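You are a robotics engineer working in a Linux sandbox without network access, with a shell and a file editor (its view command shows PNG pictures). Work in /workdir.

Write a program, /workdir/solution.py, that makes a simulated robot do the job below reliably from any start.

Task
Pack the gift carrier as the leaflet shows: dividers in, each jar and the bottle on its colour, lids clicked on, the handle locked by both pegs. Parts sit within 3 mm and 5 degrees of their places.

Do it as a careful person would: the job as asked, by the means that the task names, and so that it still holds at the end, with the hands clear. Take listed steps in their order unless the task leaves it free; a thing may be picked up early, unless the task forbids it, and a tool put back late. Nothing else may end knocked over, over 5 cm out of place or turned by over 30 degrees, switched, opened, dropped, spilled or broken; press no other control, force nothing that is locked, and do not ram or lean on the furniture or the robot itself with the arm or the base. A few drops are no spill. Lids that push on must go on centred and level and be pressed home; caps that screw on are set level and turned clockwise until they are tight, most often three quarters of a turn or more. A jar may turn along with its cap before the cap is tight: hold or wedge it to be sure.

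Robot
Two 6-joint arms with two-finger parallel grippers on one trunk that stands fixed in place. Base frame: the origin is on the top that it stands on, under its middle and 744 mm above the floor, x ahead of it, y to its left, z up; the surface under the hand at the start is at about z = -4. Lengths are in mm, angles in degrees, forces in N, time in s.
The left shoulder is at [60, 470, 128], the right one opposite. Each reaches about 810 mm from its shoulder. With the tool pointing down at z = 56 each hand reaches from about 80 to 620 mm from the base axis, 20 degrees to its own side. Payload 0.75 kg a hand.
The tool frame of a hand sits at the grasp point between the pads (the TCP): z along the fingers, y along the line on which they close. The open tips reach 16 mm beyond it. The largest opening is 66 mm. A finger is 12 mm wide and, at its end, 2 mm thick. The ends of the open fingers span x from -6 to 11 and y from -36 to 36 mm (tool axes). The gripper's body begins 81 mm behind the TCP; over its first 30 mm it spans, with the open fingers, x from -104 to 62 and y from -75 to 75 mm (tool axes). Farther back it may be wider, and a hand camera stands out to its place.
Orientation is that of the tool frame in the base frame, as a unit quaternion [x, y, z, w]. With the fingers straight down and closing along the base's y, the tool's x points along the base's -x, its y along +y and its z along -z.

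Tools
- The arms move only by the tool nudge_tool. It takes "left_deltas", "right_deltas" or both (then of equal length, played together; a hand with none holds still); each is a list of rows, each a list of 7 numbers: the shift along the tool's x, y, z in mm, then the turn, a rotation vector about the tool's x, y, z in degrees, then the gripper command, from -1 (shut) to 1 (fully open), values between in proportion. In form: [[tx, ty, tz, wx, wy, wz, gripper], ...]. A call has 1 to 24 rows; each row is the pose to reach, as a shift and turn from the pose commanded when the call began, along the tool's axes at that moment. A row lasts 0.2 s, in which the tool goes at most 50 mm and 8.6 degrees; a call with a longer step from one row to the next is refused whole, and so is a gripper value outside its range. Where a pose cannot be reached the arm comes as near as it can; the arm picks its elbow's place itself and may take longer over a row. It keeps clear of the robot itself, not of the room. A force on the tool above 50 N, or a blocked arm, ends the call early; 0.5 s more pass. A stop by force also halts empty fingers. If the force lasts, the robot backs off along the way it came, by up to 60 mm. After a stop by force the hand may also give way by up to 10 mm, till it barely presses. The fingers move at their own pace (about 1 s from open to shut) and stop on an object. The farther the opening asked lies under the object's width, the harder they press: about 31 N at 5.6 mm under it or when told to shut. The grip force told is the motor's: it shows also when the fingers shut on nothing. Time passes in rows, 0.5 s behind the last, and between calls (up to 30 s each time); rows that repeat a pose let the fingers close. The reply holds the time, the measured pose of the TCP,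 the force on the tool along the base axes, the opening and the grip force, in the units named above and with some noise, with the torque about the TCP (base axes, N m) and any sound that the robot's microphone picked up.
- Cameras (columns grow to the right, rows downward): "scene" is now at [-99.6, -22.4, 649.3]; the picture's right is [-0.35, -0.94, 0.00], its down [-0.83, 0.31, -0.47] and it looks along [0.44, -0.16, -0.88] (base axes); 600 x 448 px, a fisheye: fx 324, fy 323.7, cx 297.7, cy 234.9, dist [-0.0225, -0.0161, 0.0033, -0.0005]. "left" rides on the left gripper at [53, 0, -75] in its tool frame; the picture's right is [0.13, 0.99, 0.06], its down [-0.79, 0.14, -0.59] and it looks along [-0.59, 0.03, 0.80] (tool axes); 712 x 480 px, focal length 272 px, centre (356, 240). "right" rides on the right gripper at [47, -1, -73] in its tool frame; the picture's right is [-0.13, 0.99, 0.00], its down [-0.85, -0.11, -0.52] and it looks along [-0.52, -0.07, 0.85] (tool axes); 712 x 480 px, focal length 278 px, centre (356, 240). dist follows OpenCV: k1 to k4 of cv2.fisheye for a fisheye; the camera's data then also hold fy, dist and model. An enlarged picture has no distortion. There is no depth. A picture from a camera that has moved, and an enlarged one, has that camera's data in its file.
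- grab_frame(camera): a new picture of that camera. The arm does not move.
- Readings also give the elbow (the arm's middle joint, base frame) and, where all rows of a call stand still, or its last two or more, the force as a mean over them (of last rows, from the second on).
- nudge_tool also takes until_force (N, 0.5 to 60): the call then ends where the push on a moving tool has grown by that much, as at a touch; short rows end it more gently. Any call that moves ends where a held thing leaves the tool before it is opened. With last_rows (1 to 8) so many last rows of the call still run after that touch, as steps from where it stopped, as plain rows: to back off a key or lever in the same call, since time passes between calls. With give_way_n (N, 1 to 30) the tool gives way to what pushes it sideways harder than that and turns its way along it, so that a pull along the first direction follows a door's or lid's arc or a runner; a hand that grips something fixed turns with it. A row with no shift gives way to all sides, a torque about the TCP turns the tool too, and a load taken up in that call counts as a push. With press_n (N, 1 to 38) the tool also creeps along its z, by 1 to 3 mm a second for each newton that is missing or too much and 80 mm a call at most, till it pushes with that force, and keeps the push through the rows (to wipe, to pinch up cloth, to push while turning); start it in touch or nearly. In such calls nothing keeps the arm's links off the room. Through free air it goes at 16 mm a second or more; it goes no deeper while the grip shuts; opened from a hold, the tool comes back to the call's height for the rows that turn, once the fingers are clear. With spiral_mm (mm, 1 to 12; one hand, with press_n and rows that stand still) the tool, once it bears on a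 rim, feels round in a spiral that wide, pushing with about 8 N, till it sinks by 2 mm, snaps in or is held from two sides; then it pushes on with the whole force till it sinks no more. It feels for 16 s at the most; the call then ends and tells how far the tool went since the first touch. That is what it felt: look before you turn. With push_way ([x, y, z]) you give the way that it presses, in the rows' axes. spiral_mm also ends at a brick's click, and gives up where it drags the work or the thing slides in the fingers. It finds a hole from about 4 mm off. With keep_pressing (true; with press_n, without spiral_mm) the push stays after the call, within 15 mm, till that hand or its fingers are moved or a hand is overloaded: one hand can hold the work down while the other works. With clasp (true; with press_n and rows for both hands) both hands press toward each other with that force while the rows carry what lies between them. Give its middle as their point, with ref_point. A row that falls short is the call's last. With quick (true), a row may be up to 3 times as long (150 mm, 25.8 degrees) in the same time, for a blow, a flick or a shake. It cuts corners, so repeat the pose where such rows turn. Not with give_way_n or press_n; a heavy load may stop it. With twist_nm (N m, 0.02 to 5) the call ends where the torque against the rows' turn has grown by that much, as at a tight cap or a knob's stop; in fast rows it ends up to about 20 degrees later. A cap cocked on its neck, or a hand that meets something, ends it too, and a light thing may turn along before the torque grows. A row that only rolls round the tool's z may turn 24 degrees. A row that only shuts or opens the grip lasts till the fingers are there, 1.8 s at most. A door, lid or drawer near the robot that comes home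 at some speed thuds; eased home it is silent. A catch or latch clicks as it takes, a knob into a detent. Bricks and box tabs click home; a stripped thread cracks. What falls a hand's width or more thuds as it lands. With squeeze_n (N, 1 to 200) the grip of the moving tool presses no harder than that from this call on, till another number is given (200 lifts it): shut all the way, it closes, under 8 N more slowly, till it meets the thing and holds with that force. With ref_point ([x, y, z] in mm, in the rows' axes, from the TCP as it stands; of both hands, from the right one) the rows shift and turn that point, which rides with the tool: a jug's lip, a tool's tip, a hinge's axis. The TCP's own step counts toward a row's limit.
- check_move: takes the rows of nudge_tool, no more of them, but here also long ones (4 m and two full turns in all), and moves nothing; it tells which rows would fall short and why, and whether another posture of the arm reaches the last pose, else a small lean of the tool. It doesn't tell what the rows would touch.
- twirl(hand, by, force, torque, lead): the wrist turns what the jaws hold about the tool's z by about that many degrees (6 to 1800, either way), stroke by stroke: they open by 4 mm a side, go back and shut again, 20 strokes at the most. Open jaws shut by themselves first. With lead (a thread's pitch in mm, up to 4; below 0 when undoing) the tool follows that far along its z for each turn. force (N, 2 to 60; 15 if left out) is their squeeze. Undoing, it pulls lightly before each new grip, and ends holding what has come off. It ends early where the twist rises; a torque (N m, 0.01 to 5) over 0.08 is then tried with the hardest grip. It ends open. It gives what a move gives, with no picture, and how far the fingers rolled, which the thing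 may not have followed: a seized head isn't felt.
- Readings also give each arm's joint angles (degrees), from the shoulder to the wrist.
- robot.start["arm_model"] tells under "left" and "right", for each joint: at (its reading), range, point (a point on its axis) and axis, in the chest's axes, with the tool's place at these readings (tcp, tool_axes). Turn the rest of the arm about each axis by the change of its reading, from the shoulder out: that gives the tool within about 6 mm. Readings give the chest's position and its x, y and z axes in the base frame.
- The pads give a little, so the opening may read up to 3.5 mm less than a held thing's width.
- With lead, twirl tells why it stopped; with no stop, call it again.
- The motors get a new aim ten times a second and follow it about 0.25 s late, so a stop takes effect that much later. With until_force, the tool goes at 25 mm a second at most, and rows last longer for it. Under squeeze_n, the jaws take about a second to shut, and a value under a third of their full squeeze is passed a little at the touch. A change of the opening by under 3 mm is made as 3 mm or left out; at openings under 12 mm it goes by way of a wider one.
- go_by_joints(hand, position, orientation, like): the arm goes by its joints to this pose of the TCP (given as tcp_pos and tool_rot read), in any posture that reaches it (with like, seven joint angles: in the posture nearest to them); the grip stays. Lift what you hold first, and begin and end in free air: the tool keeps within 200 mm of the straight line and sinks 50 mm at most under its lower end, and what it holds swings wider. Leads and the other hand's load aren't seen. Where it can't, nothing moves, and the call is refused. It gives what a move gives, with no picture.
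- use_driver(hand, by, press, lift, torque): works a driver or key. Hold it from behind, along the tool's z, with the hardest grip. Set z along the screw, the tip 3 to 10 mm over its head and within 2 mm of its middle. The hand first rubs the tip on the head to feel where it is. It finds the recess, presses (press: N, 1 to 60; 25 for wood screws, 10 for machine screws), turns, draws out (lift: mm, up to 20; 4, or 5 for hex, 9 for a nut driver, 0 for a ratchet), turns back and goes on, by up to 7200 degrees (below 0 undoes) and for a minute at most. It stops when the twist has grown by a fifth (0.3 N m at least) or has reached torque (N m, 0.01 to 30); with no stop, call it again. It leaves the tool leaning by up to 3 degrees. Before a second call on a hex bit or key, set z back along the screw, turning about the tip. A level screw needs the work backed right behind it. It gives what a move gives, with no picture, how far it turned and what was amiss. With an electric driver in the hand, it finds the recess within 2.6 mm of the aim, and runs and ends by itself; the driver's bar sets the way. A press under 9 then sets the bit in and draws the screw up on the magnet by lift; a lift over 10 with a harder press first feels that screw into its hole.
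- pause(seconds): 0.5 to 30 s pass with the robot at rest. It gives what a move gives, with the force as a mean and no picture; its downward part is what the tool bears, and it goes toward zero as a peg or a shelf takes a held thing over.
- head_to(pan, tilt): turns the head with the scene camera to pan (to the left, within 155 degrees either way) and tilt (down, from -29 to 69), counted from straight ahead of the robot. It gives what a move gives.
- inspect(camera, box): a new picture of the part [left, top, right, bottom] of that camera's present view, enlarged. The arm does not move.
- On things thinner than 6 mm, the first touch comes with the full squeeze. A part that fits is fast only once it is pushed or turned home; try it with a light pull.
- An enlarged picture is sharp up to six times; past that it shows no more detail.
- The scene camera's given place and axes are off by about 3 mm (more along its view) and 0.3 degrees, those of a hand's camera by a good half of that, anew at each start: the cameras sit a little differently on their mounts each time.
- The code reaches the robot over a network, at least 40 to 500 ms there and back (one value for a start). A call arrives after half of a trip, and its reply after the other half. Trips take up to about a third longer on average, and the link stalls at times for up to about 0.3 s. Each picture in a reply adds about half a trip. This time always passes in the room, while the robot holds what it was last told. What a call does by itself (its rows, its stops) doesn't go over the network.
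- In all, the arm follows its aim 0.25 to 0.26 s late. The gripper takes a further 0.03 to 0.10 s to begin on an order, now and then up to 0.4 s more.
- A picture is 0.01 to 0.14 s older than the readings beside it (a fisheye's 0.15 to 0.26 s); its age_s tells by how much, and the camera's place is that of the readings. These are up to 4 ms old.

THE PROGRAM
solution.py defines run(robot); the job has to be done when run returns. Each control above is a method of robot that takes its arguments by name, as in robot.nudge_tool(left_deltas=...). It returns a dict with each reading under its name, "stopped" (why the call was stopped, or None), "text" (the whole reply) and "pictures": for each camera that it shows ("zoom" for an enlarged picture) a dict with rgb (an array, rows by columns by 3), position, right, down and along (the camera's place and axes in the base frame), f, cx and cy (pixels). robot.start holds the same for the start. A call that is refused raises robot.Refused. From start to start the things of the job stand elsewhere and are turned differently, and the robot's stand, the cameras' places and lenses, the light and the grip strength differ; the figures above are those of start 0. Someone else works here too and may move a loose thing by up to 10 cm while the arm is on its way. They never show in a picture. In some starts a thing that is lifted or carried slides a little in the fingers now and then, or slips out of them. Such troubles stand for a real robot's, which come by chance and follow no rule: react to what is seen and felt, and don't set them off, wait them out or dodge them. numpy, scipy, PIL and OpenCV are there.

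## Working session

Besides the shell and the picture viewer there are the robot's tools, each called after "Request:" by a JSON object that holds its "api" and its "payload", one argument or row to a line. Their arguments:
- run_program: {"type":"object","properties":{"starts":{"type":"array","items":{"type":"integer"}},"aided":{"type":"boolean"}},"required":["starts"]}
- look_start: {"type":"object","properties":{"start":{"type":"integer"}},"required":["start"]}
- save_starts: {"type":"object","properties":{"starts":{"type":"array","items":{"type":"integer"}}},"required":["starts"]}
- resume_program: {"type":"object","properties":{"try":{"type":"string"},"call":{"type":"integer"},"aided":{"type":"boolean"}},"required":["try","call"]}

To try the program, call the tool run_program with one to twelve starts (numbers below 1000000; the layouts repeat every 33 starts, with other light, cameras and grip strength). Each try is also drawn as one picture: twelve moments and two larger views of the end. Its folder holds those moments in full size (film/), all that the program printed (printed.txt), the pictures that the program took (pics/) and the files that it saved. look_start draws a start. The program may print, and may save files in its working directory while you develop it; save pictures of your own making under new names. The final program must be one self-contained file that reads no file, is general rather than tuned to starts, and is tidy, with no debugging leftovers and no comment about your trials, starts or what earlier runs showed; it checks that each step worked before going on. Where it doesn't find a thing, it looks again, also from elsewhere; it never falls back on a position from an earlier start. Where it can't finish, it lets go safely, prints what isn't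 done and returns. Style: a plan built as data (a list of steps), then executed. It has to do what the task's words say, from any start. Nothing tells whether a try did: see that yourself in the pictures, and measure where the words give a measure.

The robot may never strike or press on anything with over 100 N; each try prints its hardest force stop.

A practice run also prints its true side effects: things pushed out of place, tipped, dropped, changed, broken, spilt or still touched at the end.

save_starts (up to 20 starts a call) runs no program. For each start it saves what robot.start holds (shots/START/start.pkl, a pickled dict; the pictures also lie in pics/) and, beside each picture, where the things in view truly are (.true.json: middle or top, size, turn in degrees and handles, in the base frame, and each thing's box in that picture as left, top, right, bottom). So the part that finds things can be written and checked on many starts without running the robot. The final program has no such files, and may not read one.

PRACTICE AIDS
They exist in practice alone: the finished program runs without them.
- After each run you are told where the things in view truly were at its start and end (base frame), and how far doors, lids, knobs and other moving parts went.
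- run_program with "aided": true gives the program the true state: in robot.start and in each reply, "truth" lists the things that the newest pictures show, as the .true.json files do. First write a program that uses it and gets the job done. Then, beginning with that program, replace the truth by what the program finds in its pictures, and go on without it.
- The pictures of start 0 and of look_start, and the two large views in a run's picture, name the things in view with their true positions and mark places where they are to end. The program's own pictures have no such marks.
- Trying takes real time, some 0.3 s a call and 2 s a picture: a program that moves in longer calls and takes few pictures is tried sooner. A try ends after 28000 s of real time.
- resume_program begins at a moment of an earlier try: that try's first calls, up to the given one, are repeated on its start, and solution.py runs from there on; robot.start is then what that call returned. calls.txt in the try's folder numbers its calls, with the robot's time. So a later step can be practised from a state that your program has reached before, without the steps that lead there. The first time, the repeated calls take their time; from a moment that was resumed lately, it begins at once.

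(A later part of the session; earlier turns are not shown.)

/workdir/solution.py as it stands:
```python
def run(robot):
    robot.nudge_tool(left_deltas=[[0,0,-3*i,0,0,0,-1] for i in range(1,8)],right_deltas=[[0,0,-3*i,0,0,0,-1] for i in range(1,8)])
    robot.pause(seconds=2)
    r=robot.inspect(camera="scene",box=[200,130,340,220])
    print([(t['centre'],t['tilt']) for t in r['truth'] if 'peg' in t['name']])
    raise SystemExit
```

```bash
cd /workdir && ls && wc -l src/*.py && cat build.py hooks.py ed.py lg.py
```

```text
build.py
dev.py
devcal.py
ed.py
exp
hooks.py
kin.py
lg.py
lint.py
mont.py
off.py
pics
plot.py
refine.py
rp.py
runs
shots
solution.py
src
start0
stats.py
t1.py
t10.py
t11.py
t12.py
t13.py
t14.py
t15.py
t16.py
t17.py
t18.py
t19.py
t2.py
t20.py
t21.py
t22.py
t23.py
t24.py
t25.py
t26.py
t27.py
t28.py
t29.py
t3.py
t30.py
t31.py
t32.py
t33.py
t34.py
t35.py
t36.py
t4.py
t5.py
t6.py
t7.py
t8.py
t9.py
tmp
tr.py
util.py
  102 src/a_geom.py
  301 src/b_shapes.py
  216 src/c_fit.py
   87 src/c_sweep.py
  103 src/d_kin.py
  148 src/e_arm.py
  295 src/f_scene.py
  231 src/g_ways.py
  345 src/h_hands.py
  193 src/i_job.py
 2021 total
import glob,sys,pickle,zlib,base64
def records(f):
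    with open(f,'rb') as o:
        while True:
            try: yield pickle.load(o)
            except EOFError: return
if __name__=='__main__':
    t=''.join(open(f).read() for f in sorted(glob.glob('/workdir/src/*.py'))).rstrip()+'\n'
    if sys.argv[1]!='final': t+=open('/workdir/hooks.py').read()
    if sys.argv[1]=='resume':
        s=[d for n,name,d in records(f'/workdir/runs/{sys.argv[2]}/snaps.pkl') if n==int(sys.argv[3])][0]
        t+='_RESUME = %r\n'%base64.b64encode(zlib.compress(s))
    for f in sys.argv[2:]:
        if f.endswith('.py'): t+=open(f).read()
    open('/workdir/solution.py','w').write(t);compile(t,'solution.py','exec');print(t.count('\n'),'lines')


# ================= DEV HOOKS (not part of the final program)
import pickle as _pk, io as _io, time as _tm, traceback as _tb, os as _os, base64 as _b64, zlib as _zl
np.set_printoptions(precision=2, suppress=True, linewidth=250, floatmode='fixed', sign=' ')
class _S: n = 0; t = 0.0; depth = 0; replies = []; scene = None; out = 'log.txt'; fits = 0; save = True; state = None; heard = ''
def _log(*a):
    with open(_S.out, 'a') as f: print('%4d %5.0f' % (_S.n, _S.t), ' ' * _S.depth, *a, file=f)
class _Rob:
    def __init__(s, r): s._r = r; s.start = r.start; s.Refused = r.Refused
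    def __getattr__(s, name):
        def call(**k):
            r = getattr(s._r, name)(**k); _S.n += 1; _S.t = r.get('t', _S.t)
            slim = {a: b for a, b in r.items() if a != 'pictures'}
            slim['pictures'] = {c: {a: b for a, b in p.items() if a != 'rgb'} for c, p in r.get('pictures', {}).items()}
            for p in r.get('pictures', {}).values(): p['n'] = _S.n
            if _S.save:
                with open('replies.pkl', 'ab') as f: _pk.dump((_S.n, name, k, slim), f)
            if 'head pan, tilt' in r['text']:
                extra = [l for l in r['text'].split('\n') if l.strip() and not l.startswith(('t:', 'left_', 'right_', 'chest', 'head pan')) and 'joints allow' not in l]
                if extra: _log('TEXT', ' | '.join(extra)[:300])
            return r
        return call
def _dump(obj):
    class P(_pk.Pickler):
        def persistent_id(s, o):
            if isinstance(o, type) and globals().get(o.__name__) is o: return ('cls', o.__name__)
            if isinstance(o, _Rob): return ('robot',)
            if type(o) is type(_dump):
                for k, v in globals().items():
                    if v is o: return ('cls', k)
            if isinstance(o, np.ndarray) and o.dtype == np.uint8: return ('zeros', o.shape)
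            if isinstance(o, Shape):
                for k, b in SHAPES.items():
                    if b.tangents is o.tangents: return ('shape', k, float(o.bounds()[1, 2] / b.bounds()[1, 2]))
    f = _io.BytesIO(); P(f, 4).dump(obj); return f.getvalue()
def _load(data, robot):
    class U(_pk.Unpickler):
        def persistent_load(s, p):
            return {'cls': lambda: globals()[p[1]], 'robot': lambda: robot, 'zeros': lambda: np.zeros(p[1], np.uint8), 'shape': lambda: SHAPES[p[1]].scaled(p[2])}[p[0]]()
    return U(_io.BytesIO(data)).load()
def _brief(x):
    if isinstance(x, Thing): return '%s@%s' % (x.kind, x.W[:3, 3].round().astype(int).tolist())
    if isinstance(x, Arm): return x.side
    if isinstance(x, Step): return x.name
    if isinstance(x, Carry): return '%s %s cost %.1f tilt %.0f %s q%s' % (x.arm.side, _brief(x.thing), x.cost, 180 - lean(x.taken), 'seat' if x.place is None else x.place[:2, 3].round().tolist(), x.arm.joints(x.thing.W @ x.taken).round().astype(int).tolist())
    return ''
def _wrap(name, after=None):
    if name not in globals(): return
    f = globals()[name]
    def g(*a, **k):
        _log('>' + name, *[b for b in map(_brief, a) if b])
        if _S.save and not any(isinstance(x, list) and x and isinstance(x[0], View) for x in a):
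            with open('snaps.pkl', 'ab') as o: _pk.dump((_S.n, name, _dump((a, k, _S.state))), o)
        _S.depth += 1
        try: r = f(*a, **k)
        except Setback as e:
            if not hasattr(e, 'told'): _log('SETBACK', e); e.told = 1
            raise
        finally: _S.depth -= 1
        if after: after(r, *a)
        return r
    globals()[name] = g
def _frame_name(fr):
    if isinstance(fr, Thing): return fr.kind
    for a in _S.scene.arms:
        for n in ('tool', 'pads', 'camera'):
            if getattr(a, n) is fr: return n
    return 'head' if fr is _S.scene.head else 'frame'
_fit = fit
def fit(views, things, priors, others=(), coarse=True):
    before = {f: f.T.copy() for f in priors}
    r = _fit(views, things, priors, others, coarse)
    if not _S.fits:
        _log('fit', [v.n for v in views], ' '.join('%s %.2f/%d' % (t.kind, *s) for t, s in r[1].items()), '|', ' '.join('%s%s' % (_frame_name(f), between(T, f.T).round(1).tolist()) for f, T in before.items()).replace(', ', ' '))
    return r
def _patch(cls, name, before=None, after=None):
    f = getattr(cls, name)
    def g(*a, **k):
        if before: before(*a, **k)
        try: return f(*a, **k)
        finally:
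            if after: after(*a, **k)
    setattr(cls, name, g)
_patch(View, '__init__', lambda s, p, fr: setattr(s, 'n', p.get('n', 0)))
_patch(Scene, '__init__', lambda s, *a: setattr(_S, 'scene', s))
def _quiet(d): return lambda *a, **k: setattr(_S, 'fits', _S.fits + d)
for _n in ('update', 'add_best'): _patch(Scene, _n, _quiet(1), _quiet(-1))
_patch(Scene, 'update', None, lambda s, *a, **k: _log('scene', ' '.join(_brief(t).replace(' ', '') + ('h%.0f' % t.hue if t.kind == 'jar' else '') + ('L%.0f' % lean(t.W) if lean(t.W) > 8 else '') for t in s.things[1:] if t.parent is None)))
_patch(Scene, 'calibrate', None, lambda s, looks, v: _log('calib', len(looks), 'k %.4f' % s.scale, s.carrier.T[:3, 3], *[(a.offsets, between(a.told_mount, a.camera.T), a.footing[:3, 3]) for a in s.arms],
    'res', np.std([between(s.carrier.T @ c, a.footing @ forward(a.side, q + a.offsets) @ a.camera.T) for a, q, c, _ in looks], axis=0)))
_patch(Arm, 'move', None, lambda s, poses, push=(0, 0, 0), free=True: _log('mv', len(poses), poses[-1][:3, 3].round(1), 'miss', s.tool.T[:3, 3] - poses[-1][:3, 3], rotvec(s.tool.T @ inv(poses[-1])), 'gap', s.gap, *(['push', np.array(push)] if norm(push) else [])))
_patch(Arm, 'fingers', None, lambda s, o: _log('fingers %.1f' % o, s.gap))
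def _rel(r, scene, arm, seat, *a): _log('  rel', between(seat.W, arm.held.W), 'pads', between(shift(*PAD), arm.pads.T), 'fix', between(arm.model(), arm.tool.T))
_wrap('watch', _rel)
def _meas(r, scene, views, thing, *a):
    m = shift(*thing.shape.bounds().mean(0)); S_ = nearest_like(thing, thing.seat)
    _log('  MEASURED', thing.kind, '%.1f %.1f' % r, (thing.T @ m)[:3, 3] - (S_ @ m)[:3, 3], between(S_, thing.T)[3:], 'seat', thing.seat.T[:2, 3].round().astype(int).tolist())
_wrap('measure', _meas)
_wrap('make_plan', lambda r, *a: _log('hues', [round(s.hue) for s in r if s.hue is not None]))
for _n in ('perform', 'take', 'locate', 'slot_in', 'stand_in', 'click_on', 'pin_in', 'set_down', 'let_go', 'recover', 'search_table', 'review', 'put_aside', 'hand_over'): _wrap(_n)
Thing.fallen = False; Arm.hold = Hold(0, np.eye(4), 44, 12)
_execute = execute
def execute(*a):
    _S.state = a; _S.scene = a[0]
    return _execute(*a)
_run = run
def run(robot):
    robot = _Rob(robot); t0 = _tm.process_time()
    with open('replies.pkl', 'ab') as f: _pk.dump((0, 'start', {}, dict(robot.start, pictures={c: {a: b for a, b in p.items() if a != 'rgb'} for c, p in robot.start.get('pictures', {}).items()})), f)
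    try:
        if _RESUME:
            execute(*_load(_zl.decompress(_b64.b64decode(_RESUME)), robot)[2])
        else: _run(robot)
    except Exception:
        _log(_tb.format_exc()); print(_tb.format_exc()[-400:])
    print('calls', _S.n, 'cpu %.0f' % (_tm.process_time() - t0))
_RESUME = None
def sub(f,a,b):
    f='/workdir/src/'+f if not f.startswith('/') else f
    t=open(f).read();assert t.count(a)==1,(f,a[:60],t.count(a));open(f,'w').write(t.replace(a,b))
def cut(f,a,b,new):
    """replace from marker a up to (not including) marker b (None: end of file)"""
    f='/workdir/src/'+f if not f.startswith('/') else f
    t=open(f).read();assert t.count(a)==1,(f,a,t.count(a));i=t.index(a);j=len(t) if b is None else t.index(b,i+1)
    open(f,'w').write(t[:i]+new+t[j:])
import sys,re
# lg.py run from to [exclude-regex] [width]
r=sys.argv[1];a=int(sys.argv[2]);b=int(sys.argv[3]);ex=sys.argv[4] if len(sys.argv)>4 else 'zzzz';w=int(sys.argv[5]) if len(sys.argv)>5 else 200
for l in open(f'runs/{r}/log.txt'):
    m=re.match(r' *(\d+) +(\d+) +(.*)',l)
    if not m or not a<=int(m[1])<=b or 'joints allow' in l or re.search(ex,m[3]): continue
    t=re.sub(r' +',' ',m[3]).replace('[ ','[').replace(', ',',')
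    if t.startswith(('mv','rel')): t=re.sub(r'-?\d+\.\d\d',lambda x:'%.1f'%float(x[0]),t)
    t=re.sub(r'(?<![\d.])-?0\.0+(?!\d)','0',t);t=re.sub(r'(?<![\d])0\.','.',t)
    print(m[1],t[:w])
```

```bash
cd /workdir && cat src/a_geom.py src/b_shapes.py
```

```text
import contextlib
import itertools
from collections import namedtuple

import cv2
import numpy as np
from scipy import ndimage
from scipy.linalg import block_diag
from scipy.optimize import least_squares, linear_sum_assignment
from scipy.spatial.transform import Rotation

cv2.setNumThreads(1)

# ---------------------------------------------------------------- geometry (mm, degrees)

RAD = np.pi / 180
EX, EY, EZ = np.eye(3)
norm = np.linalg.norm
inv = np.linalg.inv


def rot(vector):
    """Rotation matrix of a rotation vector."""
    return cv2.Rodrigues(np.asarray(vector, float) * RAD)[0]


def rotvec(R):
    return Rotation.from_matrix(R[:3, :3]).as_rotvec() / RAD


def rx(a):
    return rot([a, 0, 0])


def ry(a):
    return rot([0, a, 0])


def rz(a):
    return rot([0, 0, a])


def pose(R=None, p=(0, 0, 0)):
    T = np.eye(4)
    if R is not None:
        T[:3, :3] = R
    T[:3, 3] = p
    return T


def shift(x=0.0, y=0.0, z=0.0):
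    return pose(p=(x, y, z))


def apply(T, points):
    return np.asarray(points, float) @ T[:3, :3].T + T[:3, 3]


def twist(x):
    """The pose of a shift x[:3] and a turn x[3:]."""
    return pose(rot(x[3:]), x[:3])


def between(A, B):
    """Shift and turn that lead from pose A to pose B, along A's axes."""
    D = inv(A) @ B
    return np.concatenate([D[:3, 3], rotvec(D)])


def heading(T):
    return np.arctan2(T[1, 0], T[0, 0]) / RAD


def lean(T):
    return np.arccos(np.clip(T[2, 2], -1, 1)) / RAD


def wrap(a, period=360.0):
    return (a + period / 2) % period - period / 2


def unit(v):
    return v / (norm(v, axis=-1, keepdims=True) + 1e-12)


def rigid(T):
    """The nearest true pose."""
    u, _, v = np.linalg.svd(T[:3, :3])
    return pose(u @ v, T[:3, 3])


def straight(A, B, step, turn=5.0):
    """Poses from A (left out) to B, at most step and turn apart."""
    way = between(A, B)
    n = int(max(norm(way[:3]) / step, norm(way[3:]) / turn)) + 1
    return [A @ twist(way * (i + 1) / n) for i in range(n)]


def spread(*sigmas):
    return np.diag(np.square(sigmas).astype(float) + 1e-8)


# ---------------------------------------------------------------- shapes of the parts

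SQUARE = ((-1, -1), (1, -1), (1, 1), (-1, 1))


class Shape:
    """Edges to look for, and boxes and drums that hide what is behind them.

    A loop that runs anticlockwise has polarity +1 if it is brighter inside."""

    def __init__(self, step=4.0):
        self.step = step
        self.points, self.tangents = np.zeros((0, 3)), np.zeros((0, 3))
        self.polarity = np.zeros(0)
        self.boxes = np.zeros((0, 2, 3))
        self.drums = np.zeros((0, 3))
        self.flanks = np.zeros((0, 3))
        self.glass = np.zeros((0, 3))
        self.paint = np.zeros((0, 3))

    def add(self, points, tangents, polarity):
        self.points = np.vstack([self.points, points])
        self.tangents = np.vstack([self.tangents, np.broadcast_to(tangents, points.shape)])
        self.polarity = np.append(self.polarity, np.full(len(points), polarity))

    def line(self, a, b, polarity=0, step=None):
        a, b = np.array(a, float), np.array(b, float)
        n = max(2, round(norm(b - a) / (step or self.step)))
        t = (np.arange(n) + 1) / (n + 1)
        self.add(a + t[:, None] * (b - a), unit(b - a), polarity)

    def loop(self, corners, polarity=0, step=None):
        for a, b in zip(corners, [*corners[1:], corners[0]]):
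            self.line(a, b, polarity, step)

    def rectangle(self, x0, x1, y0, y1, z, polarity=0, step=None):
        self.loop([(x0, y0, z), (x1, y0, z), (x1, y1, z), (x0, y1, z)], polarity, step)

    def circle(self, radius, z, polarity=0, centre=(0, 0), n=32):
        a = (np.arange(n) + 0.5) * 2 * np.pi / n
        out = np.stack([np.cos(a), np.sin(a), 0 * a], 1)
        self.add(radius * out + [*centre, z], np.cross(EZ, out), polarity)

    def prism(self, outline, half):
        """The edges of an outline in x and z that is drawn out along y."""
        for y in (-half, half):
            self.loop([(x, y, z) for x, z in outline])
        for x, z in outline:
            self.line((x, -half, z), (x, half, z), step=2)

    def hole(self, x, z, half, polarity=0):
        self.loop([(x, half * a, z + half * b) for a, b in SQUARE], polarity, 2.5)

    def box(self, x0, x1, y0, y1, z0, z1):
        corners = np.sort([[x0, y0, z0], [x1, y1, z1]], axis=0)
        self.boxes = np.concatenate([self.boxes, corners[None]])

    def drum(self, radius, z0, z1, flanks=True):
        self.drums = np.vstack([self.drums, [radius, z0, z1]])
        if flanks:
            self.flanks = np.vstack([self.flanks, [radius, z0, z1]])

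    def scaled(self, k):
        other = Shape()
        other.tangents, other.polarity = self.tangents, self.polarity
        for name in ("points", "boxes", "drums", "flanks", "glass", "paint"):
            setattr(other, name, getattr(self, name) * k)
        return other

    def edges(self, eye):
        """Points, tangents and polarities, with the drums' outlines as seen from eye."""
        points, tangents, polarity = [self.points], [self.tangents], [self.polarity]
        far, bearing = np.hypot(eye[0], eye[1]), np.arctan2(eye[1], eye[0])
        for radius, z0, z1 in self.flanks:
            if far > 1.15 * radius:
                z = np.linspace(z0, z1, max(4, int((z1 - z0) / 4)) + 2)[1:-1]
                for side in (-1, 1):
                    a = bearing + side * np.arccos(radius / far)
                    points.append(np.stack([0 * z + radius * np.cos(a), 0 * z + radius * np.sin(a), z], 1))
                    tangents.append(np.tile(EZ, (len(z), 1)))
                    polarity.append(0 * z)
        return np.vstack(points), np.vstack(tangents), np.concatenate(polarity)

    def hides(self, eye, points, grow):
        """Which of the points lie behind this shape, made larger by grow."""
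        d = points - eye + 1e-9
        hidden = np.zeros(len(points), bool)
        if len(self.boxes):
            a = (self.boxes[:, 0] - grow - eye)[:, :, None] / d.T
            b = (self.boxes[:, 1] + grow - eye)[:, :, None] / d.T
            enter, leave = np.minimum(a, b).max(1), np.maximum(a, b).min(1)
            hidden |= ((enter < leave) & (enter < 1) & (leave > 0)).any(0)
        for radius, z0, z1 in self.drums:
            a, b = (z0 - grow - eye[2]) / d[:, 2], (z1 + grow - eye[2]) / d[:, 2]
            dd = (d[:, :2] ** 2).sum(1)
            mid = -(d[:, :2] @ eye[:2]) / dd
            half = np.sqrt(np.maximum(mid ** 2 - (eye[:2] @ eye[:2] - (radius + grow) ** 2) / dd, 0))
            enter = np.maximum(np.minimum(a, b), mid - half)
            leave = np.minimum(np.maximum(a, b), mid + half)
            hidden |= (enter < leave) & (enter < 1) & (leave > 0)
        return hidden

    def distance(self, points):
        """How far the points are from this shape; below zero inside it."""
        nearest = np.full(len(points), np.inf)
        across = np.hypot(points[:, 0], points[:, 1])
        gaps = [np.maximum(low - points, points - high).T for low, high in self.boxes]
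        gaps += [np.array([across - r, np.maximum(z0 - points[:, 2], points[:, 2] - z1)])
                 for r, z0, z1 in (*self.drums, *self.glass)]
        for gap in gaps:
            nearest = np.minimum(nearest, norm(np.maximum(gap, 0), axis=0) + np.minimum(gap.max(0), 0))
        return nearest

    def blocks(self):
        """The corners of the convex pieces."""
        return [patch(*box.T) for box in self.boxes] + [band(r, zs) for r, *zs in (*self.drums, *self.glass)]

    def bounds(self):
        ends = np.vstack([*self.boxes, *([(-r, -r, z0), (r, r, z1)] for r, z0, z1 in (*self.drums, *self.glass))])
        return np.array([ends.min(0), ends.max(0)])

    def laid(self, R, height=0.0):
        """The pose in which it has this attitude, its middle over the origin and its lowest point at a height."""
        middle = R @ self.bounds().mean(0)
        return pose(R, (-middle[0], -middle[1], height - (np.vstack(self.blocks()) @ R[2]).min()))

    def corners(self):
        return np.array(list(itertools.product(*self.bounds().T)))


RIM, FLOOR, SOCKET_END, PEG_HOLE = 44.0, 10.0, 119.0, 28.6
CARD_SLOPE = np.tan(30 * RAD)
CELLS = [(x, y) for y in (-30, 30) for x in (-60, 0, 60)]


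def patch(xs, ys, zs):
    return np.array(list(itertools.product(xs, ys, zs)), float)


def band(radius, zs):
    return np.array([rz(a) @ (radius, 0, z) for a in range(0, 360, 10) for z in zs])


def mirrored(half):
    return half + [(-x, z) for x, z in half[::-1]]


def carrier_shape():
    s, groove = Shape(5), 4.75
    half = [(96, -65), (96, -20), (SOCKET_END, -20), (SOCKET_END, 20), (96, 20), (96, 65)]
    outer = half + [(-x, -y) for x, y in half]
    s.loop([(x, y, RIM) for x, y in outer], 1)
    s.rectangle(-96, 96, -65, 65, 0, step=10)
    for x, y in outer:
        if (abs(x), abs(y)) != (96, 20):
            s.line((x, y, 3), (x, y, RIM), step=8)
    half = [(86, -56), (86, -groove), (91, -groove), (91, groove), (86, groove), (86, 56)]
    for x in (30, -30):
        half += [(x + groove, 56), (x + groove, 61), (x - groove, 61), (x - groove, 56)]
    s.loop([(x, y, RIM) for x, y in half] + [(-x, -y, RIM) for x, y in half], -1)
    s.box(-96, 96, -65, 65, 0, FLOOR)
    for cell in CELLS:
        s.circle(18.8, FLOOR + 0.35, centre=cell, n=20)
    for k in (-1, 1):
        s.rectangle(*sorted((105 * k, 112.6 * k)), -12.8, 12.8, RIM, -1, 3)
        s.hole(SOCKET_END * k, PEG_HOLE, 4, -k)
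        s.box(96 * k, SOCKET_END * k, -20, 20, 0, RIM)
        s.box(91 * k, 96 * k, -65, 65, 0, RIM)
        s.box(-96, 96, 61 * k, 65 * k, 0, RIM)
        for x0, x1 in ((-96, -30 - groove), (groove - 30, 30 - groove), (30 + groove, 96)):
            s.box(x0, x1, 56 * k, 65 * k, 0, RIM)
        for m in (-1, 1):
            s.box(86 * k, 96 * k, groove * m, 65 * m, 0, RIM)
    s.paint = patch((-60, 0, 60), (-60, 60), [RIM])
    return s


def long_divider_shape():
    s = Shape(6)
    s.prism(mirrored([(90.45, 0), (90.45, 33.9), (34.8, 33.9), (34.8, 16.6), (25.2, 16.6), (25.2, 33.9)]), 3.9)
    s.box(-90.45, 90.45, -3.9, 3.9, 0, 16.6)
    for x0, x1 in ((-90.45, -34.8), (-25.2, 25.2), (34.8, 90.45)):
        s.box(x0, x1, -3.9, 3.9, 0, 33.9)
    s.paint = patch((-80, -60, -45, -15, 0, 15, 45, 60, 80), (-3.9, 3.9), [30])
    return s


def short_divider_shape():
    s = Shape(5)
    s.prism(mirrored([(4.8, 17.3), (4.8, 0), (60.45, 0), (60.45, 33.9)]), 3.9)
    s.box(-60.45, 60.45, -3.9, 3.9, 17.3, 33.9)
    for k in (-1, 1):
        s.box(4.8 * k, 60.45 * k, -3.9, 3.9, 0, 33.9)
    s.paint = patch(range(-50, 60, 10), (-3.9, 3.9), [30])
    return s


def rack_shape():
    s = Shape(6)
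    for y0, y1 in ((-57.2, -45), (-35, -5), (5, 35), (45, 57.2)):
        s.rectangle(-30, 30, y0, y1, 17.5)
        s.box(-30, 30, y0, y1, 0, 17.5)
    s.rectangle(-30, 30, -57.2, 57.2, 0, step=12)
    s.paint = patch((-20, 0, 20), (-51, -20, 20, 51), [17.5])
    return s


def jar_shape():
    s = Shape()
    for radius, z, n in ((22, 1.1, 16), (22.4, 17.2, 48), (22.4, 43.9, 48), (20.6, 46.9, 20), (18.6, 61.5, 20)):
        s.circle(radius, z, n=n)
    s.drum(22.4, 17.2, 43.9)
    for radius, z0, z1 in ((22, 0.5, 18), (20.6, 41, 46.9), (16, 44, 56)):
        s.drum(radius, z0, z1, flanks=False)
    s.glass = np.array([(22, 0, 48), (18.5, 0, 62)])
    s.paint = band(22.5, (20, 25, 36, 39, 42))
    return s


def bottle_shape():
    s = Shape()
    for radius, z, n in ((22, 1.1, 16), (22.4, 17.2, 48), (22.4, 43.6, 48), (21.6, 57.4, 24),
                         (11.85, 77.1, 28), (11.85, 93.3, 28)):
        s.circle(radius, z, n=n)
    s.drum(22.4, 17.2, 43.6)
    s.drum(11.85, 77.1, 93.3)
    for radius, z0, z1 in ((22, 0.5, 18), (21.6, 40, 57.4), (16, 56, 68), (8, 67, 79)):
        s.drum(radius, z0, z1, flanks=False)
    s.paint = band(22.5, (20, 25, 36, 39, 42))
    return s


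def lid_shape():
    s = Shape()
    for radius, z, n in ((21.2, 15.5, 48), (22.3, 13.3, 24), (22.3, 0.1, 32)):
        s.circle(radius, z, n=n)
    s.drum(22.3, 0.1, 13.3)
    s.drum(21.2, 0.1, 15.5, flanks=False)
    s.paint = np.vstack([band(8, (0, 15.5)), band(17, (0, 15.5))])
    return s


def handle_shape():
    s = Shape(8)
    s.prism(mirrored([(111.5, 112.6), (111.5, 125.4)]), 11.4)
    s.box(-111.5, 111.5, -11.4, 11.4, 112.6, 125.4)
    for k in (-1, 1):
        s.prism([(106 * k, 112), (106 * k, 0), (111.9 * k, 0), (111.9 * k, 112)], 11.9)
        s.box(106 * k, 111.9 * k, -11.9, 11.9, 0, 113.5)
        for x in (106, 111.9):
            s.hole(x * k, 20.5, 4.2)
    s.paint = patch(range(-100, 110, 20), (-11.4, 11.4), [120])
    return s


def peg_shape():
    s = Shape(2.5)
    s.prism([(-19.5, 0.4), (-2.5, 0.4), (-2.5, 15.6), (-19.5, 15.6)], 7.6)
    for a, b in SQUARE:
        s.line((-2.5, 3.55 * a, 8 + 3.55 * b), (15.6, 3.55 * a, 8 + 3.55 * b))
        s.line((15.6, 3.55 * a, 8 + 3.55 * b), (18.9, 1.9 * a, 8 + 1.9 * b))
    s.hole(18.9, 8, 1.9)
    s.box(-19.5, -2.5, -7.6, 7.6, 0.4, 15.6)
    s.box(-3, 15.6, -3.55, 3.55, 4.45, 11.55)
    s.box(15, 18.9, -1.9, 1.9, 6.1, 9.9)
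    s.paint = patch((-15, -11, -7), (-4, 0, 4), (0.4, 15.6))
    return s


def leaflet_shape():
    """A tent card; only the foot of its face is looked for."""
    s = Shape(6)
    s.line((120 * CARD_SLOPE, 210, 120), (0, 210, 0), 1, 4)
    s.line((0, 210, 0), (0, -210, 0), 1)
    s.line((0, -210, 0), (120 * CARD_SLOPE, -210, 120), 1, 4)
    for z in range(0, 260, 20):
        s.box(z * CARD_SLOPE + 1, 300 - z * CARD_SLOPE, -210, 210, z, z + 20)
    s.paint = patch([4], range(-200, 210, 20), [21])
    return s


def stand_shape():
    """The parts of the robot that stay where they are: the arms' feet and the camera's mast."""
    s = Shape()
    for k in (-1, 1):
        for x, y in ((90, 40), (66, 66), (40, 90)):
            s.box(60 - x, 60 + x, 470 * k - y, 470 * k + y, -10, 20)
        s.box(10, 110, 420 * k, 520 * k, -10, 430)
        s.box(-135, 125, 415 * k, 525 * k, -10, 90)
        s.box(20, 100, 402 * k, 538 * k, -10, 90)
    s.drum(56, -10, 25, flanks=False)
    for z in range(0, 500, 50):
        s.box(-60 - 0.4 * z, 38 - 0.3 * z, -36, 36, z, z + 50)
    return s


SHAPES = {"carrier": carrier_shape(), "long divider": long_divider_shape(), "short divider": short_divider_shape(),
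          "rack": rack_shape(), "jar": jar_shape(), "bottle": bottle_shape(), "lid": lid_shape(),
          "handle": handle_shape(), "peg": peg_shape(), "leaflet": leaflet_shape(), "stand": stand_shape()}
```

```bash
cd /workdir && cat src/i_job.py
```

```text
# ---------------------------------------------------------------- the job

# A step puts a part of some kind (and hue), by a skill, at a seat that is given in the frame of the
# carrier or of the part of an earlier step. A step without a part checks all earlier ones.
Step = namedtuple("Step", "name kind skill seat on hue", defaults=(None,) * 5)
TRIES = 8


def survey(robot, arms):
    """Find the carrier, learn the arms' errors from it, and then find all the parts."""
    scene = Scene(robot, arms)
    views = scene.overview()
    scene.find_carrier(views)
    scene.find_lacking(views, toppled=False)
    study_arms(scene, views)
    views, studied = scene.overview(), scene.carrier.T
    scene.follow_carrier(views)
    if norm(between(studied, scene.carrier.T)) > 2:
        raise Setback("the carrier was moved while it was looked at")
    scene.things = [thing for thing in scene.things if thing.kind not in KINDS]
    scene.find_lacking(views, toppled=False)
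    scene.find_rack(views)
    return scene, views


def make_plan(scene, views):
    """The steps of the leaflet, with the colours that the carrier's cells show."""
    def seat(x, y, z, yaw=0):
        return pose(rz(yaw), np.multiply((x, y, z), scene.scale))

    hues = {cell: scene.tint(views, scene.carrier, (band(10, [FLOOR + 0.4]) + (*cell, 0)) * scene.scale)[0]
            for cell in CELLS}
    blue = min(CELLS, key=lambda cell: abs(wrap(hues[cell] - KINDS["bottle"].hue)))
    cells = sorted((cell for cell in CELLS if cell != blue), key=lambda cell: cell[1] == blue[1])
    return [
        Step("long divider", "long divider", slot_in, seat(0, 0, FLOOR)),
        Step("short divider 1", "short divider", slot_in, seat(-30, 0, FLOOR, 90)),
        Step("short divider 2", "short divider", slot_in, seat(30, 0, FLOOR, 90)),
        *(Step(f"jar {i}", "jar", stand_in, seat(*cell, FLOOR), hue=hues[cell]) for i, cell in enumerate(cells, 1)),
        Step("bottle", "bottle", stand_in, seat(*blue, FLOOR)),
        *(Step(f"lid {i}", "lid", click_on, seat(0, 0, 51.5), on=f"jar {i}") for i in range(1, 6)),
        Step("check of the cells"),
        Step("handle", "handle", slot_in, seat(0, 0, 8)),
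        Step("peg 1", "peg", pin_in, seat(2.5 - SOCKET_END, 0, PEG_HOLE - 8)),
        Step("peg 2", "peg", pin_in, seat(SOCKET_END - 2.5, 0, PEG_HOLE - 8, 180)),
        Step("last check"),
    ]


def search_table(scene):
    """Look, with the hands' cameras, for what the scene camera does not show."""
    for arm in scene.arms:
        for T in lookouts(scene, arm):
            if scene.lacking():
                travel(scene, arm, T)
                scene.find_lacking([arm.view()])


def choose(scene, step, plan, done):
    """The loose parts that would do for a step."""
    things = scene.loose(step.kind)
    if step.hue is not None and things:
        steps = [other for other in plan if other.kind == step.kind and other.name not in done]
        unlike = abs(wrap(np.subtract.outer([other.hue for other in steps], [thing.hue for thing in things])))
        things = [things[j] for i, j in zip(*linear_sum_assignment(unlike ** 2)) if steps[i] is step]
    if not things:
        raise Setback(f"no {step.kind} for it is to be seen")
    return things


def verify(scene, views, things, done, arm=None):
    """Measure seated parts; the step of one that is off its place is to be done again."""
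    for name, thing in list(done.items()):
        if thing in things and thing.parent is scene.carrier:
            miss, turn = measure(scene, views, thing, arm)
            fussy = thing.kind in ("jar", "bottle") and thing not in scene.doubted
            if miss > (WELL_PLACED if fussy else MISS_ALLOWED) or turn > TURN_ALLOWED + TURN_DOUBT:
                scene.doubted.add(thing)
                thing.attach(None)
                del done[name]
                raise Setback(f"{name} is {miss:.1f} mm and {turn:.1f} degrees off its place")


def perform(scene, step, plan, done):
    """Fetch the part of a step, seat it, and measure how it sits."""
    seat = Frame(step.seat, done[step.on] if step.on else scene.carrier)
    for _ in range(5):
        carry = cheapest(plan_carry(scene, thing, seat.W) for thing in choose(scene, step, plan, done))
        if not np.isfinite(carry.cost):
            raise Setback(f"no hand can take the {step.kind} to its place")
        arm, thing = carry.arm, carry.thing
        take(scene, carry)
        if carry.place is None:
            break
        set_down(scene, arm, carry.place)
    else:
        raise Setback(f"the {step.kind} gets no nearer to its place")
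    thing.seat = seat
    step.skill(scene, arm, seat)
    done[step.name] = thing
    verify(scene, [look_at_carrier(scene, 3), arm.view()], thing.chain(), done, arm)


def review(scene, step, plan, done):
    """With the hands out of the way, measure all packed parts that are still in sight."""
    for arm in scene.arms:
        park(scene, arm)
    verify(scene, [look_at_carrier(scene, 3)], scene.all("jar", "bottle", "handle", "peg"), done)
    done[step.name] = None


def back_out(scene, arm):
    """Free a hand, with what it holds, from what it is close to."""
    with contextlib.suppress(Setback):
        check_hold(scene, arm)
    if not arm.held and arm.opening < arm.gap - 3:
        arm.fingers(arm.gap + ROOM_TO_LEAVE)
    out = way_out(scene, arm.held) if arm.held else EZ
    poses = [shift(*out * way) @ arm.tool.T for way in range(0, 55, 5)]
    free = scene.clearance(poses, arm.points(), [arm.tool], 5).argmax()
    if free:
        arm.glide(poses[free], 3, free=False)


def put_aside(scene, arm):
    """Put the held thing at a free place, upright if the hold allows it."""
    thing, near = arm.held, (200, 200 * SIDES[arm.side])
    hold = arm.hold._replace(T=inv(thing.W) @ arm.tool.T)
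    for attitude, height in itertools.product((UPRIGHT, KINDS[thing.kind].toppled), (0, 3, 7)):
        options = [(*reach_cost(scene, arm, thing, hold, place), place)
                   for place in free_places(scene, thing, near, 45, 6, attitude, height)]
        cost, grip, place = min(options, key=lambda option: option[0], default=(np.inf, None, None))
        if np.isfinite(cost):
            thing.T = thing.T @ hold.T @ inv(grip)
            return set_down(scene, arm, place)
    raise Setback(f"there is no room to set the {thing.kind} down")


def recover(scene):
    """After a setback: free the hands, and find out anew where everything is."""
    for arm in scene.arms:
        back_out(scene, arm)
        park(scene, arm)
    views = scene.overview()
    scene.follow_carrier(views)
    scene.update(views)
    for arm in scene.arms:
        if arm.held:
            put_aside(scene, arm)
    search_table(scene)


def execute(scene, plan, done):
    """Always work on the first step that is not done, till none is left or one has failed too often."""
    failures, upset = {step.name: 0 for step in plan}, bool(scene.lacking())
    while len(done) < len(plan) and max(failures.values()) < TRIES:
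        step = next(step for step in plan if step.name not in done)
        try:
            if upset:
                recover(scene)
            (perform if step.kind else review)(scene, step, plan, done)
            upset = False
        except Setback as setback:
            print(f"{step.name}: {setback}")
            failures[step.name] += 1
            upset = True
    for arm in sorted(scene.arms, key=lambda arm: arm.held is None):
        try:
            back_out(scene, arm)
            if arm.held:
                put_aside(scene, arm)
            park(scene, arm)
        except Setback as setback:
            print(f"The {arm.side} hand is not parked: {setback}")


def run(robot):
    arms = [Arm(robot, side) for side in SIDES]
    for _ in range(3):
        try:
            for arm in arms:
                arm.go_home_by_joints()
            scene, views = survey(robot, arms)
            break
        except Setback as setback:
            print(f"survey: {setback}")
    else:
        print("Not done: the whole job, since the kit was not made out.")
        return
    plan, done = make_plan(scene, views), {}
    execute(scene, plan, done)
    left = [step.name for step in plan if step.name not in done]
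    print("Not done: " + ", ".join(left) if left else "The carrier is packed and its handle is locked.")
```

```bash
cd /workdir && cat src/h_hands.py
```

```text
# ---------------------------------------------------------------- taking, carrying and seating

TOOL_DOUBT = spread(0.7, 0.7, 0.5, 0.15, 0.15, 0.2)
WELL_PLACED, MISS_ALLOWED, TURN_ALLOWED, TURN_DOUBT = 2.0, 3.0, 5.0, 3.0


class Unseen(Setback):
    """The fingers hold a thing, but the cameras do not tell how."""


def travel(scene, arm, T):
    """Take a hand to a pose, with the other one out of the way."""
    for other in scene.arms:
        if other is not arm:
            park(scene, other)
    arm.drop_fix()
    arm.move(route(scene, arm, T))


def park(scene, arm):
    arm.drop_fix()
    if norm(arm.tool.T[:3, 3] - arm.home[:3, 3]) > 40:
        arm.move(route(scene, arm, arm.home))


def study_arms(scene, views):
    """Look at the carrier from many postures, and so learn where the hands truly are."""
    shots = []
    for arm in scene.arms:
        for T in viewpoints(scene, arm, 7):
            travel(scene, arm, T)
            shots.append((arm, arm.view(), arm.q))
    for arm in scene.arms:
        park(scene, arm)
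    for priors in ([spread(9, 9, 9, 3, 3, 3), spread(3, 3, 3, 1, 1, 1)], [spread(3, 3, 3, 1, 1, 1)]):
        looks = []
        for arm, view, q in shots:
            view.frame = camera = Frame(arm.footing @ forward(arm.side, q + arm.offsets) @ arm.camera.T)
            for prior in priors:
                covariances, shares = fit([view], [scene.carrier], {camera: prior}, scene.things)
            if shares[scene.carrier][0] > SURE:
                looks.append((arm, q, inv(scene.carrier.W) @ camera.W, covariances[camera]))
        scene.calibrate(looks, views)
    if min(sum(look[0] is arm for look in looks) for arm in scene.arms) < 3:
        raise Setback("the hands' cameras do not show the carrier well enough")


def top_of(scene, thing):
    return max(apply(part.W, part.shape.corners())[:, 2].max() for part in scene.group(thing))


def empty_hand(arm):
    arm.held, arm.pads.T = None, shift(*PAD)


def check_hold(scene, arm):
    """Raise a setback if the fingers have shut on nothing."""
    thing = arm.held
    if thing and arm.gap < max(0.8 * arm.hold.width - 4, 2):
        scene.forget(thing)
        empty_hand(arm)
        raise Setback(f"the {thing.kind} has left the fingers")


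def locate(scene, arm, thing):
    """Find, with the hand's camera, just where the hand is against a thing that rests. Gives the view."""
    views, before = [arm.view()], thing.T
    if thing.fallen:
        views.append(scene.zoom_on([thing], 30))
    for coarse, reach in ((True, 4.0), (False, 1.5)):
        priors = {thing: scene.resting(thing, reach, 1.0), arm.tool: spread(0.3, 0.3, 1.0, 0.3, 0.3, 0.1)}
        share, count = fit(views, scene.group(thing), priors, scene.things, coarse)[1][thing]
    if share < SURE or count < 20:
        thing.T = before
        arm.drop_fix()
        raise Setback(f"the {thing.kind} is not where it was seen")
    arm.keep_fix()
    return views[0]


def check_neighbours(scene, view, thing):
    """Raise a setback, once for each, if things that might now be in the hand's way have left their places."""
    near = [other for other in scene.loose() if other not in {thing, *scene.doubted}
            and other.shape.distance(apply(inv(other.W), [thing.W[:3, 3]]))[0] < 150]
    gone = near and scene.gone([view, scene.zoom_on(near)], near, 0.45)
    if gone:
        scene.doubted.update(gone)
        raise Setback(f"a {gone[0].kind} nearby is not where it was seen")


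def way_out(scene, thing):
    """The direction in which a part comes free: upward, unless it is a peg in its hole."""
    pinned = thing.kind == "peg" and scene.carrier.shape.distance(
        apply(inv(scene.carrier.W) @ thing.W, thing.shape.points)).min() < -1.5
    return thing.W[:3, :3] @ PARTS["peg"].out if pinned else EZ


def take(scene, carry):
    """Grip a thing and lift it."""
    arm, thing, hold = carry.arm, carry.thing, carry.hold
    arm.opening = opening_at(scene, hold, thing.W)
    rise = top_of(scene, thing) + 32 - (thing.W @ carry.taken)[2, 3]
    travel(scene, arm, shift(z=rise + 10 * thing.fallen) @ thing.W @ carry.taken)
    check_neighbours(scene, locate(scene, arm, thing), thing)
    if scene.clearance([thing.W @ carry.taken], arm.points(), [thing], table=False)[0] < -1:
        raise Setback(f"the {thing.kind} needs another hold")
    arm.settle(shift(z=rise - 10) @ thing.W @ carry.taken, hold.room / 8)
    arm.settle(thing.W @ carry.taken, 0.8)
    arm.fingers(0)
    if not hold.width - 4.5 < arm.gap < hold.width + 2.5:
        raise Setback(f"the fingers did not shut on the {thing.kind}")
    thing.attach(arm.pads)
    thing.T = thing.T @ carry.taken @ inv(carry.left)
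    squared = inv(arm.pads.T) @ inv(carry.left)
    thing.T = pose(squared[:3, :3], (thing.T[0, 3], squared[1, 3], thing.T[2, 3]))
    arm.held, arm.hold, thing.fallen = thing, hold, False
    arm.glide(shift(*30 * way_out(scene, thing)) @ arm.tool.T, free=False)
    check_hold(scene, arm)


def look_at_carrier(scene, reach, also=()):
    """A view from the scene camera, with the carrier fitted to it."""
    view, carrier = scene.zoom_on([*scene.group(scene.carrier), *also]), scene.carrier
    before = carrier.T
    if fit([view], [carrier], {carrier: scene.resting(carrier, reach, 0.05)}, scene.things)[1][carrier][0] < SURE:
        carrier.T = before
        raise Setback("the carrier is not where it was seen")
    return view


def watch(scene, arm, seat, reach=1.0):
    """Find, with two cameras, just how the held thing lies in the fingers and against its seat."""
    thing, carrier = arm.held, scene.carrier
    check_hold(scene, arm)
    views = [arm.view(), look_at_carrier(scene, 3, [thing]) if seat.parent else scene.zoom_on([thing])]
    load, before = scene.group(thing), arm.pads.T
    for wider in (reach, 2, 4):
        arm.pads.T = before
        priors = {arm.pads: spread(3 * wider, 0.7 * reach, 3 * wider, 1.5 * reach, 5 * wider, reach)}
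        if max(share for share, _ in fit(views, load, priors, scene.things)[1].values()) > 0.5:
            break
    else:
        arm.pads.T = before
        raise Unseen(f"the {thing.kind} is not to be seen in the fingers")
    if seat.parent:
        priors.update({carrier: scene.resting(carrier, 1.0, 0.05), arm.tool: TOOL_DOUBT})
        if seat.parent is not carrier:
            priors[seat.parent] = scene.resting(seat.parent, 1.0, 0.1)
    fit(views, [*load, *seat.chain()[1:]], priors, scene.things, coarse=False)
    arm.keep_fix()


def open_hand(arm, parent):
    """Let go of the held thing, which from now on rides on parent."""
    arm.relax()
    arm.held.attach(parent)
    empty_hand(arm)
    arm.fingers(arm.hold.width + min(arm.hold.room, ROOM_TO_LEAVE))


def rise_over(scene, arm, thing):
    arm.glide(shift(z=top_of(scene, thing) + 32 - arm.tool.T[2, 3]) @ arm.tool.T, free=False)


def let_go(scene, arm, parent=None):
    thing = arm.held
    open_hand(arm, parent)
    rise_over(scene, arm, thing)


def set_down(scene, arm, place):
    """Put the held thing on the table."""
    thing = arm.held

    def tool_at(height):
        return shift(z=height) @ place @ inv(thing.W) @ arm.tool.T

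    travel(scene, arm, tool_at(15))
    with contextlib.suppress(Unseen):
        watch(scene, arm, Frame(place))
    arm.glide(tool_at(-1.5), 2, free=False)
    let_go(scene, arm)
    thing.T = pose(place[:3, :3], (*thing.T[:2, 3], thing.shape.laid(place[:3, :3], scene.level)[2, 3]))
    locate(scene, arm, thing)


def tool_for(arm, seat, height, aside=(0, 0, 0)):
    """The pose of the tool that has the held part so far out of its seat."""
    return seat.W @ shift(*PARTS[arm.held.kind].out * height + aside) @ inv(arm.held.W) @ arm.tool.T


def way_left(thing, seat):
    corners = thing.shape.corners()
    return ((apply(inv(seat.W) @ thing.W, corners) - corners) @ PARTS[thing.kind].out).max()


def enter(scene, arm, seat):
    """Bring the held part to the mouth of its seat, and try lightly till it goes in."""
    thing = arm.held
    part, rng = PARTS[thing.kind], np.random.default_rng(0)
    mouth = part.depth * scene.scale
    travel(scene, arm, tool_for(arm, seat, mouth + 12))
    watch(scene, arm, seat)
    for attempt in range(14):
        aside = np.cross(part.out, rng.normal(size=3)) * min(0.06 * attempt, 0.6)
        arm.settle(tool_for(arm, seat, mouth + 3, aside), part.play, 3)
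        arm.glide(tool_for(arm, seat, mouth - 6, aside), 2, free=False)
        watch(scene, arm, seat, 0.4)
        if way_left(thing, seat) < mouth - 2:
            return
        arm.glide(tool_for(arm, seat, mouth + 9), 4, free=False)
    raise Setback(f"the {thing.kind} does not go in")


def slide(scene, arm, seat, height, leeway, push=0):
    """Slide the held part on, in short strokes, down to some height over its seat, easing it where it binds."""
    thing = arm.held
    out, rng = PARTS[thing.kind].out, np.random.default_rng(0)
    for attempt in range(6):
        aside = np.cross(out, rng.normal(size=3)) * min(0.5 * attempt, 1.5)
        way = way_left(thing, seat) - height
        for goal in np.linspace(height + way, height, int(abs(way) / 12) + 2)[1:]:
            arm.glide(tool_for(arm, seat, goal, aside), 3, free=False)
            if way_left(thing, seat) > goal + 6:
                break
        else:
            if push:
                arm.move([tool_for(arm, seat, height - 1, aside)] * 2, -push * seat.W[:3, :3] @ out, free=False)
            if way_left(thing, seat) < height + leeway:
                return
        arm.glide(tool_for(arm, seat, way_left(thing, seat) + 4), 3, free=False)
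        watch(scene, arm, seat, 0.6)
    raise Setback(f"the {thing.kind} does not go home")


def centre(arm, seat):
    """Lift the held jar or bottle a little and stand it down again, till it is in the middle of its cell."""
    aside = np.zeros(3)
    for attempt in range(5):
        miss = between(seat.W, arm.held.W)[:3] * (1, 1, 0)
        if norm(miss) < 1.1 + 0.1 * attempt:
            break
        if attempt:
            aside -= 0.6 * miss
        arm.glide(tool_for(arm, seat, 5, aside), 3)
        arm.glide(tool_for(arm, seat, -0.5, aside), 2, free=False)


def slot_in(scene, arm, seat):
    """Seat a divider or the handle."""
    enter(scene, arm, seat)
    slide(scene, arm, seat, 0, 3, push=4)
    let_go(scene, arm, scene.carrier)


def stand_in(scene, arm, seat):
    """Stand a jar or the bottle in its cell."""
    enter(scene, arm, seat)
    slide(scene, arm, seat, -0.5, 5)
    centre(arm, seat)
    let_go(scene, arm, scene.carrier)


def poking(arm, point, direction):
    """The present pose of the tool on the held part, shifted so that shut fingers would touch it at a point."""
    hold = inv(arm.held.W) @ arm.tool.T
    tips = apply(hold, [TIP - 5.5 * EX, TIP + 5.5 * EX])
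    weights = np.exp(2 * (tips - tips.mean(0)) @ direction)
    return shift(*point - weights @ tips / weights.sum()) @ hold


def click_on(scene, arm, seat):
    """Set a lid on its jar, and press on its middle with the shut fingers, harder and harder, till it clicks."""
    lid = arm.held
    arm.sounds = ""
    enter(scene, arm, seat)
    slide(scene, arm, seat, 1, 4)
    touching = seat.W @ poking(arm, lid.shape.bounds()[1] * EZ, -EZ)
    open_hand(arm, seat.parent)
    lid.T = seat.T
    arm.glide(shift(z=9) @ touching, free=False)
    arm.fingers(0)
    arm.settle(shift(z=5) @ touching, 1.5)
    for force in (5, 12, 19, 26, 32, 37, 42):
        if not clicked(arm):
            arm.move([touching] * 3, -force * EZ, free=False)
    arm.relax()
    rise_over(scene, arm, lid)
    arm.fingers(40)
    if not clicked(arm):
        lid.attach(None)
        lid.fallen = True
        raise Setback("the lid does not click")


def clicked(arm):
    return "snap" in arm.sounds or "click" in arm.sounds


def pin_in(scene, arm, seat):
    """Put a peg most of the way in, let go, and nudge it home with the shut fingers."""
    peg = arm.held
    enter(scene, arm, seat)
    slide(scene, arm, seat, 4.5, 3)
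    low, high = peg.shape.bounds()
    touching = poking(arm, np.array([low[0], 0, (low[2] + high[2]) / 2]), EX)
    open_hand(arm, scene.carrier)
    for beyond in (2, 4, 6):
        arm.settle(seat.W @ shift(-13) @ touching, 1.2)
        arm.fingers(0)
        arm.glide(seat.W @ shift(beyond) @ touching, 2, free=False)
        arm.glide(seat.W @ shift(-10) @ touching, free=False)
        arm.fingers(40)
        peg.T = seat.T @ shift(-1.5)
        if measure(scene, [look_at_carrier(scene, 4), arm.view()], peg, arm)[0] < WELL_PLACED:
            break
    rise_over(scene, arm, peg)


def nearest_like(thing, seat):
    """Of the poses in which a part would look as in a seat, the one nearest to its own."""
    period = KINDS[thing.kind].period
    turn = heading(inv(seat.W) @ thing.W)
    return seat.T @ pose(rz(turn if period < 180 else turn - wrap(turn, period)))


def measure(scene, views, thing, arm=None):
    """How far, in mm and in degrees, a part that was let go is from its seat, which it cannot lie below."""
    carrier, seat = scene.carrier, nearest_like(thing, thing.seat)
    priors = {thing: spread(1.5, 0.7, 1.5, 2, 2, 1), carrier: scene.resting(carrier, 0.5, 0.05)}
    if thing.kind in ("jar", "bottle"):
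        thing.T = pose(seat[:3, :3], (*thing.T[:2, 3], seat[2, 3]))
        priors[thing] = scene.resting(thing, 1.5, 0.2)
    fit(views, scene.group(thing), {thing: priors[thing]}, scene.things)
    if arm:
        priors[arm.tool] = TOOL_DOUBT
    shares = fit(views, [*scene.group(thing), carrier], priors, scene.things, coarse=False)[1]
    if any(share < 0.4 and count > 15 for share, count in shares.values()):
        return np.inf, np.inf
    middle = shift(*thing.shape.bounds().mean(0))
    miss = between(seat @ middle, thing.T @ middle)
    miss[2] = max(miss[2], 0)
    return norm(miss[:3]), norm(miss[3:])
```

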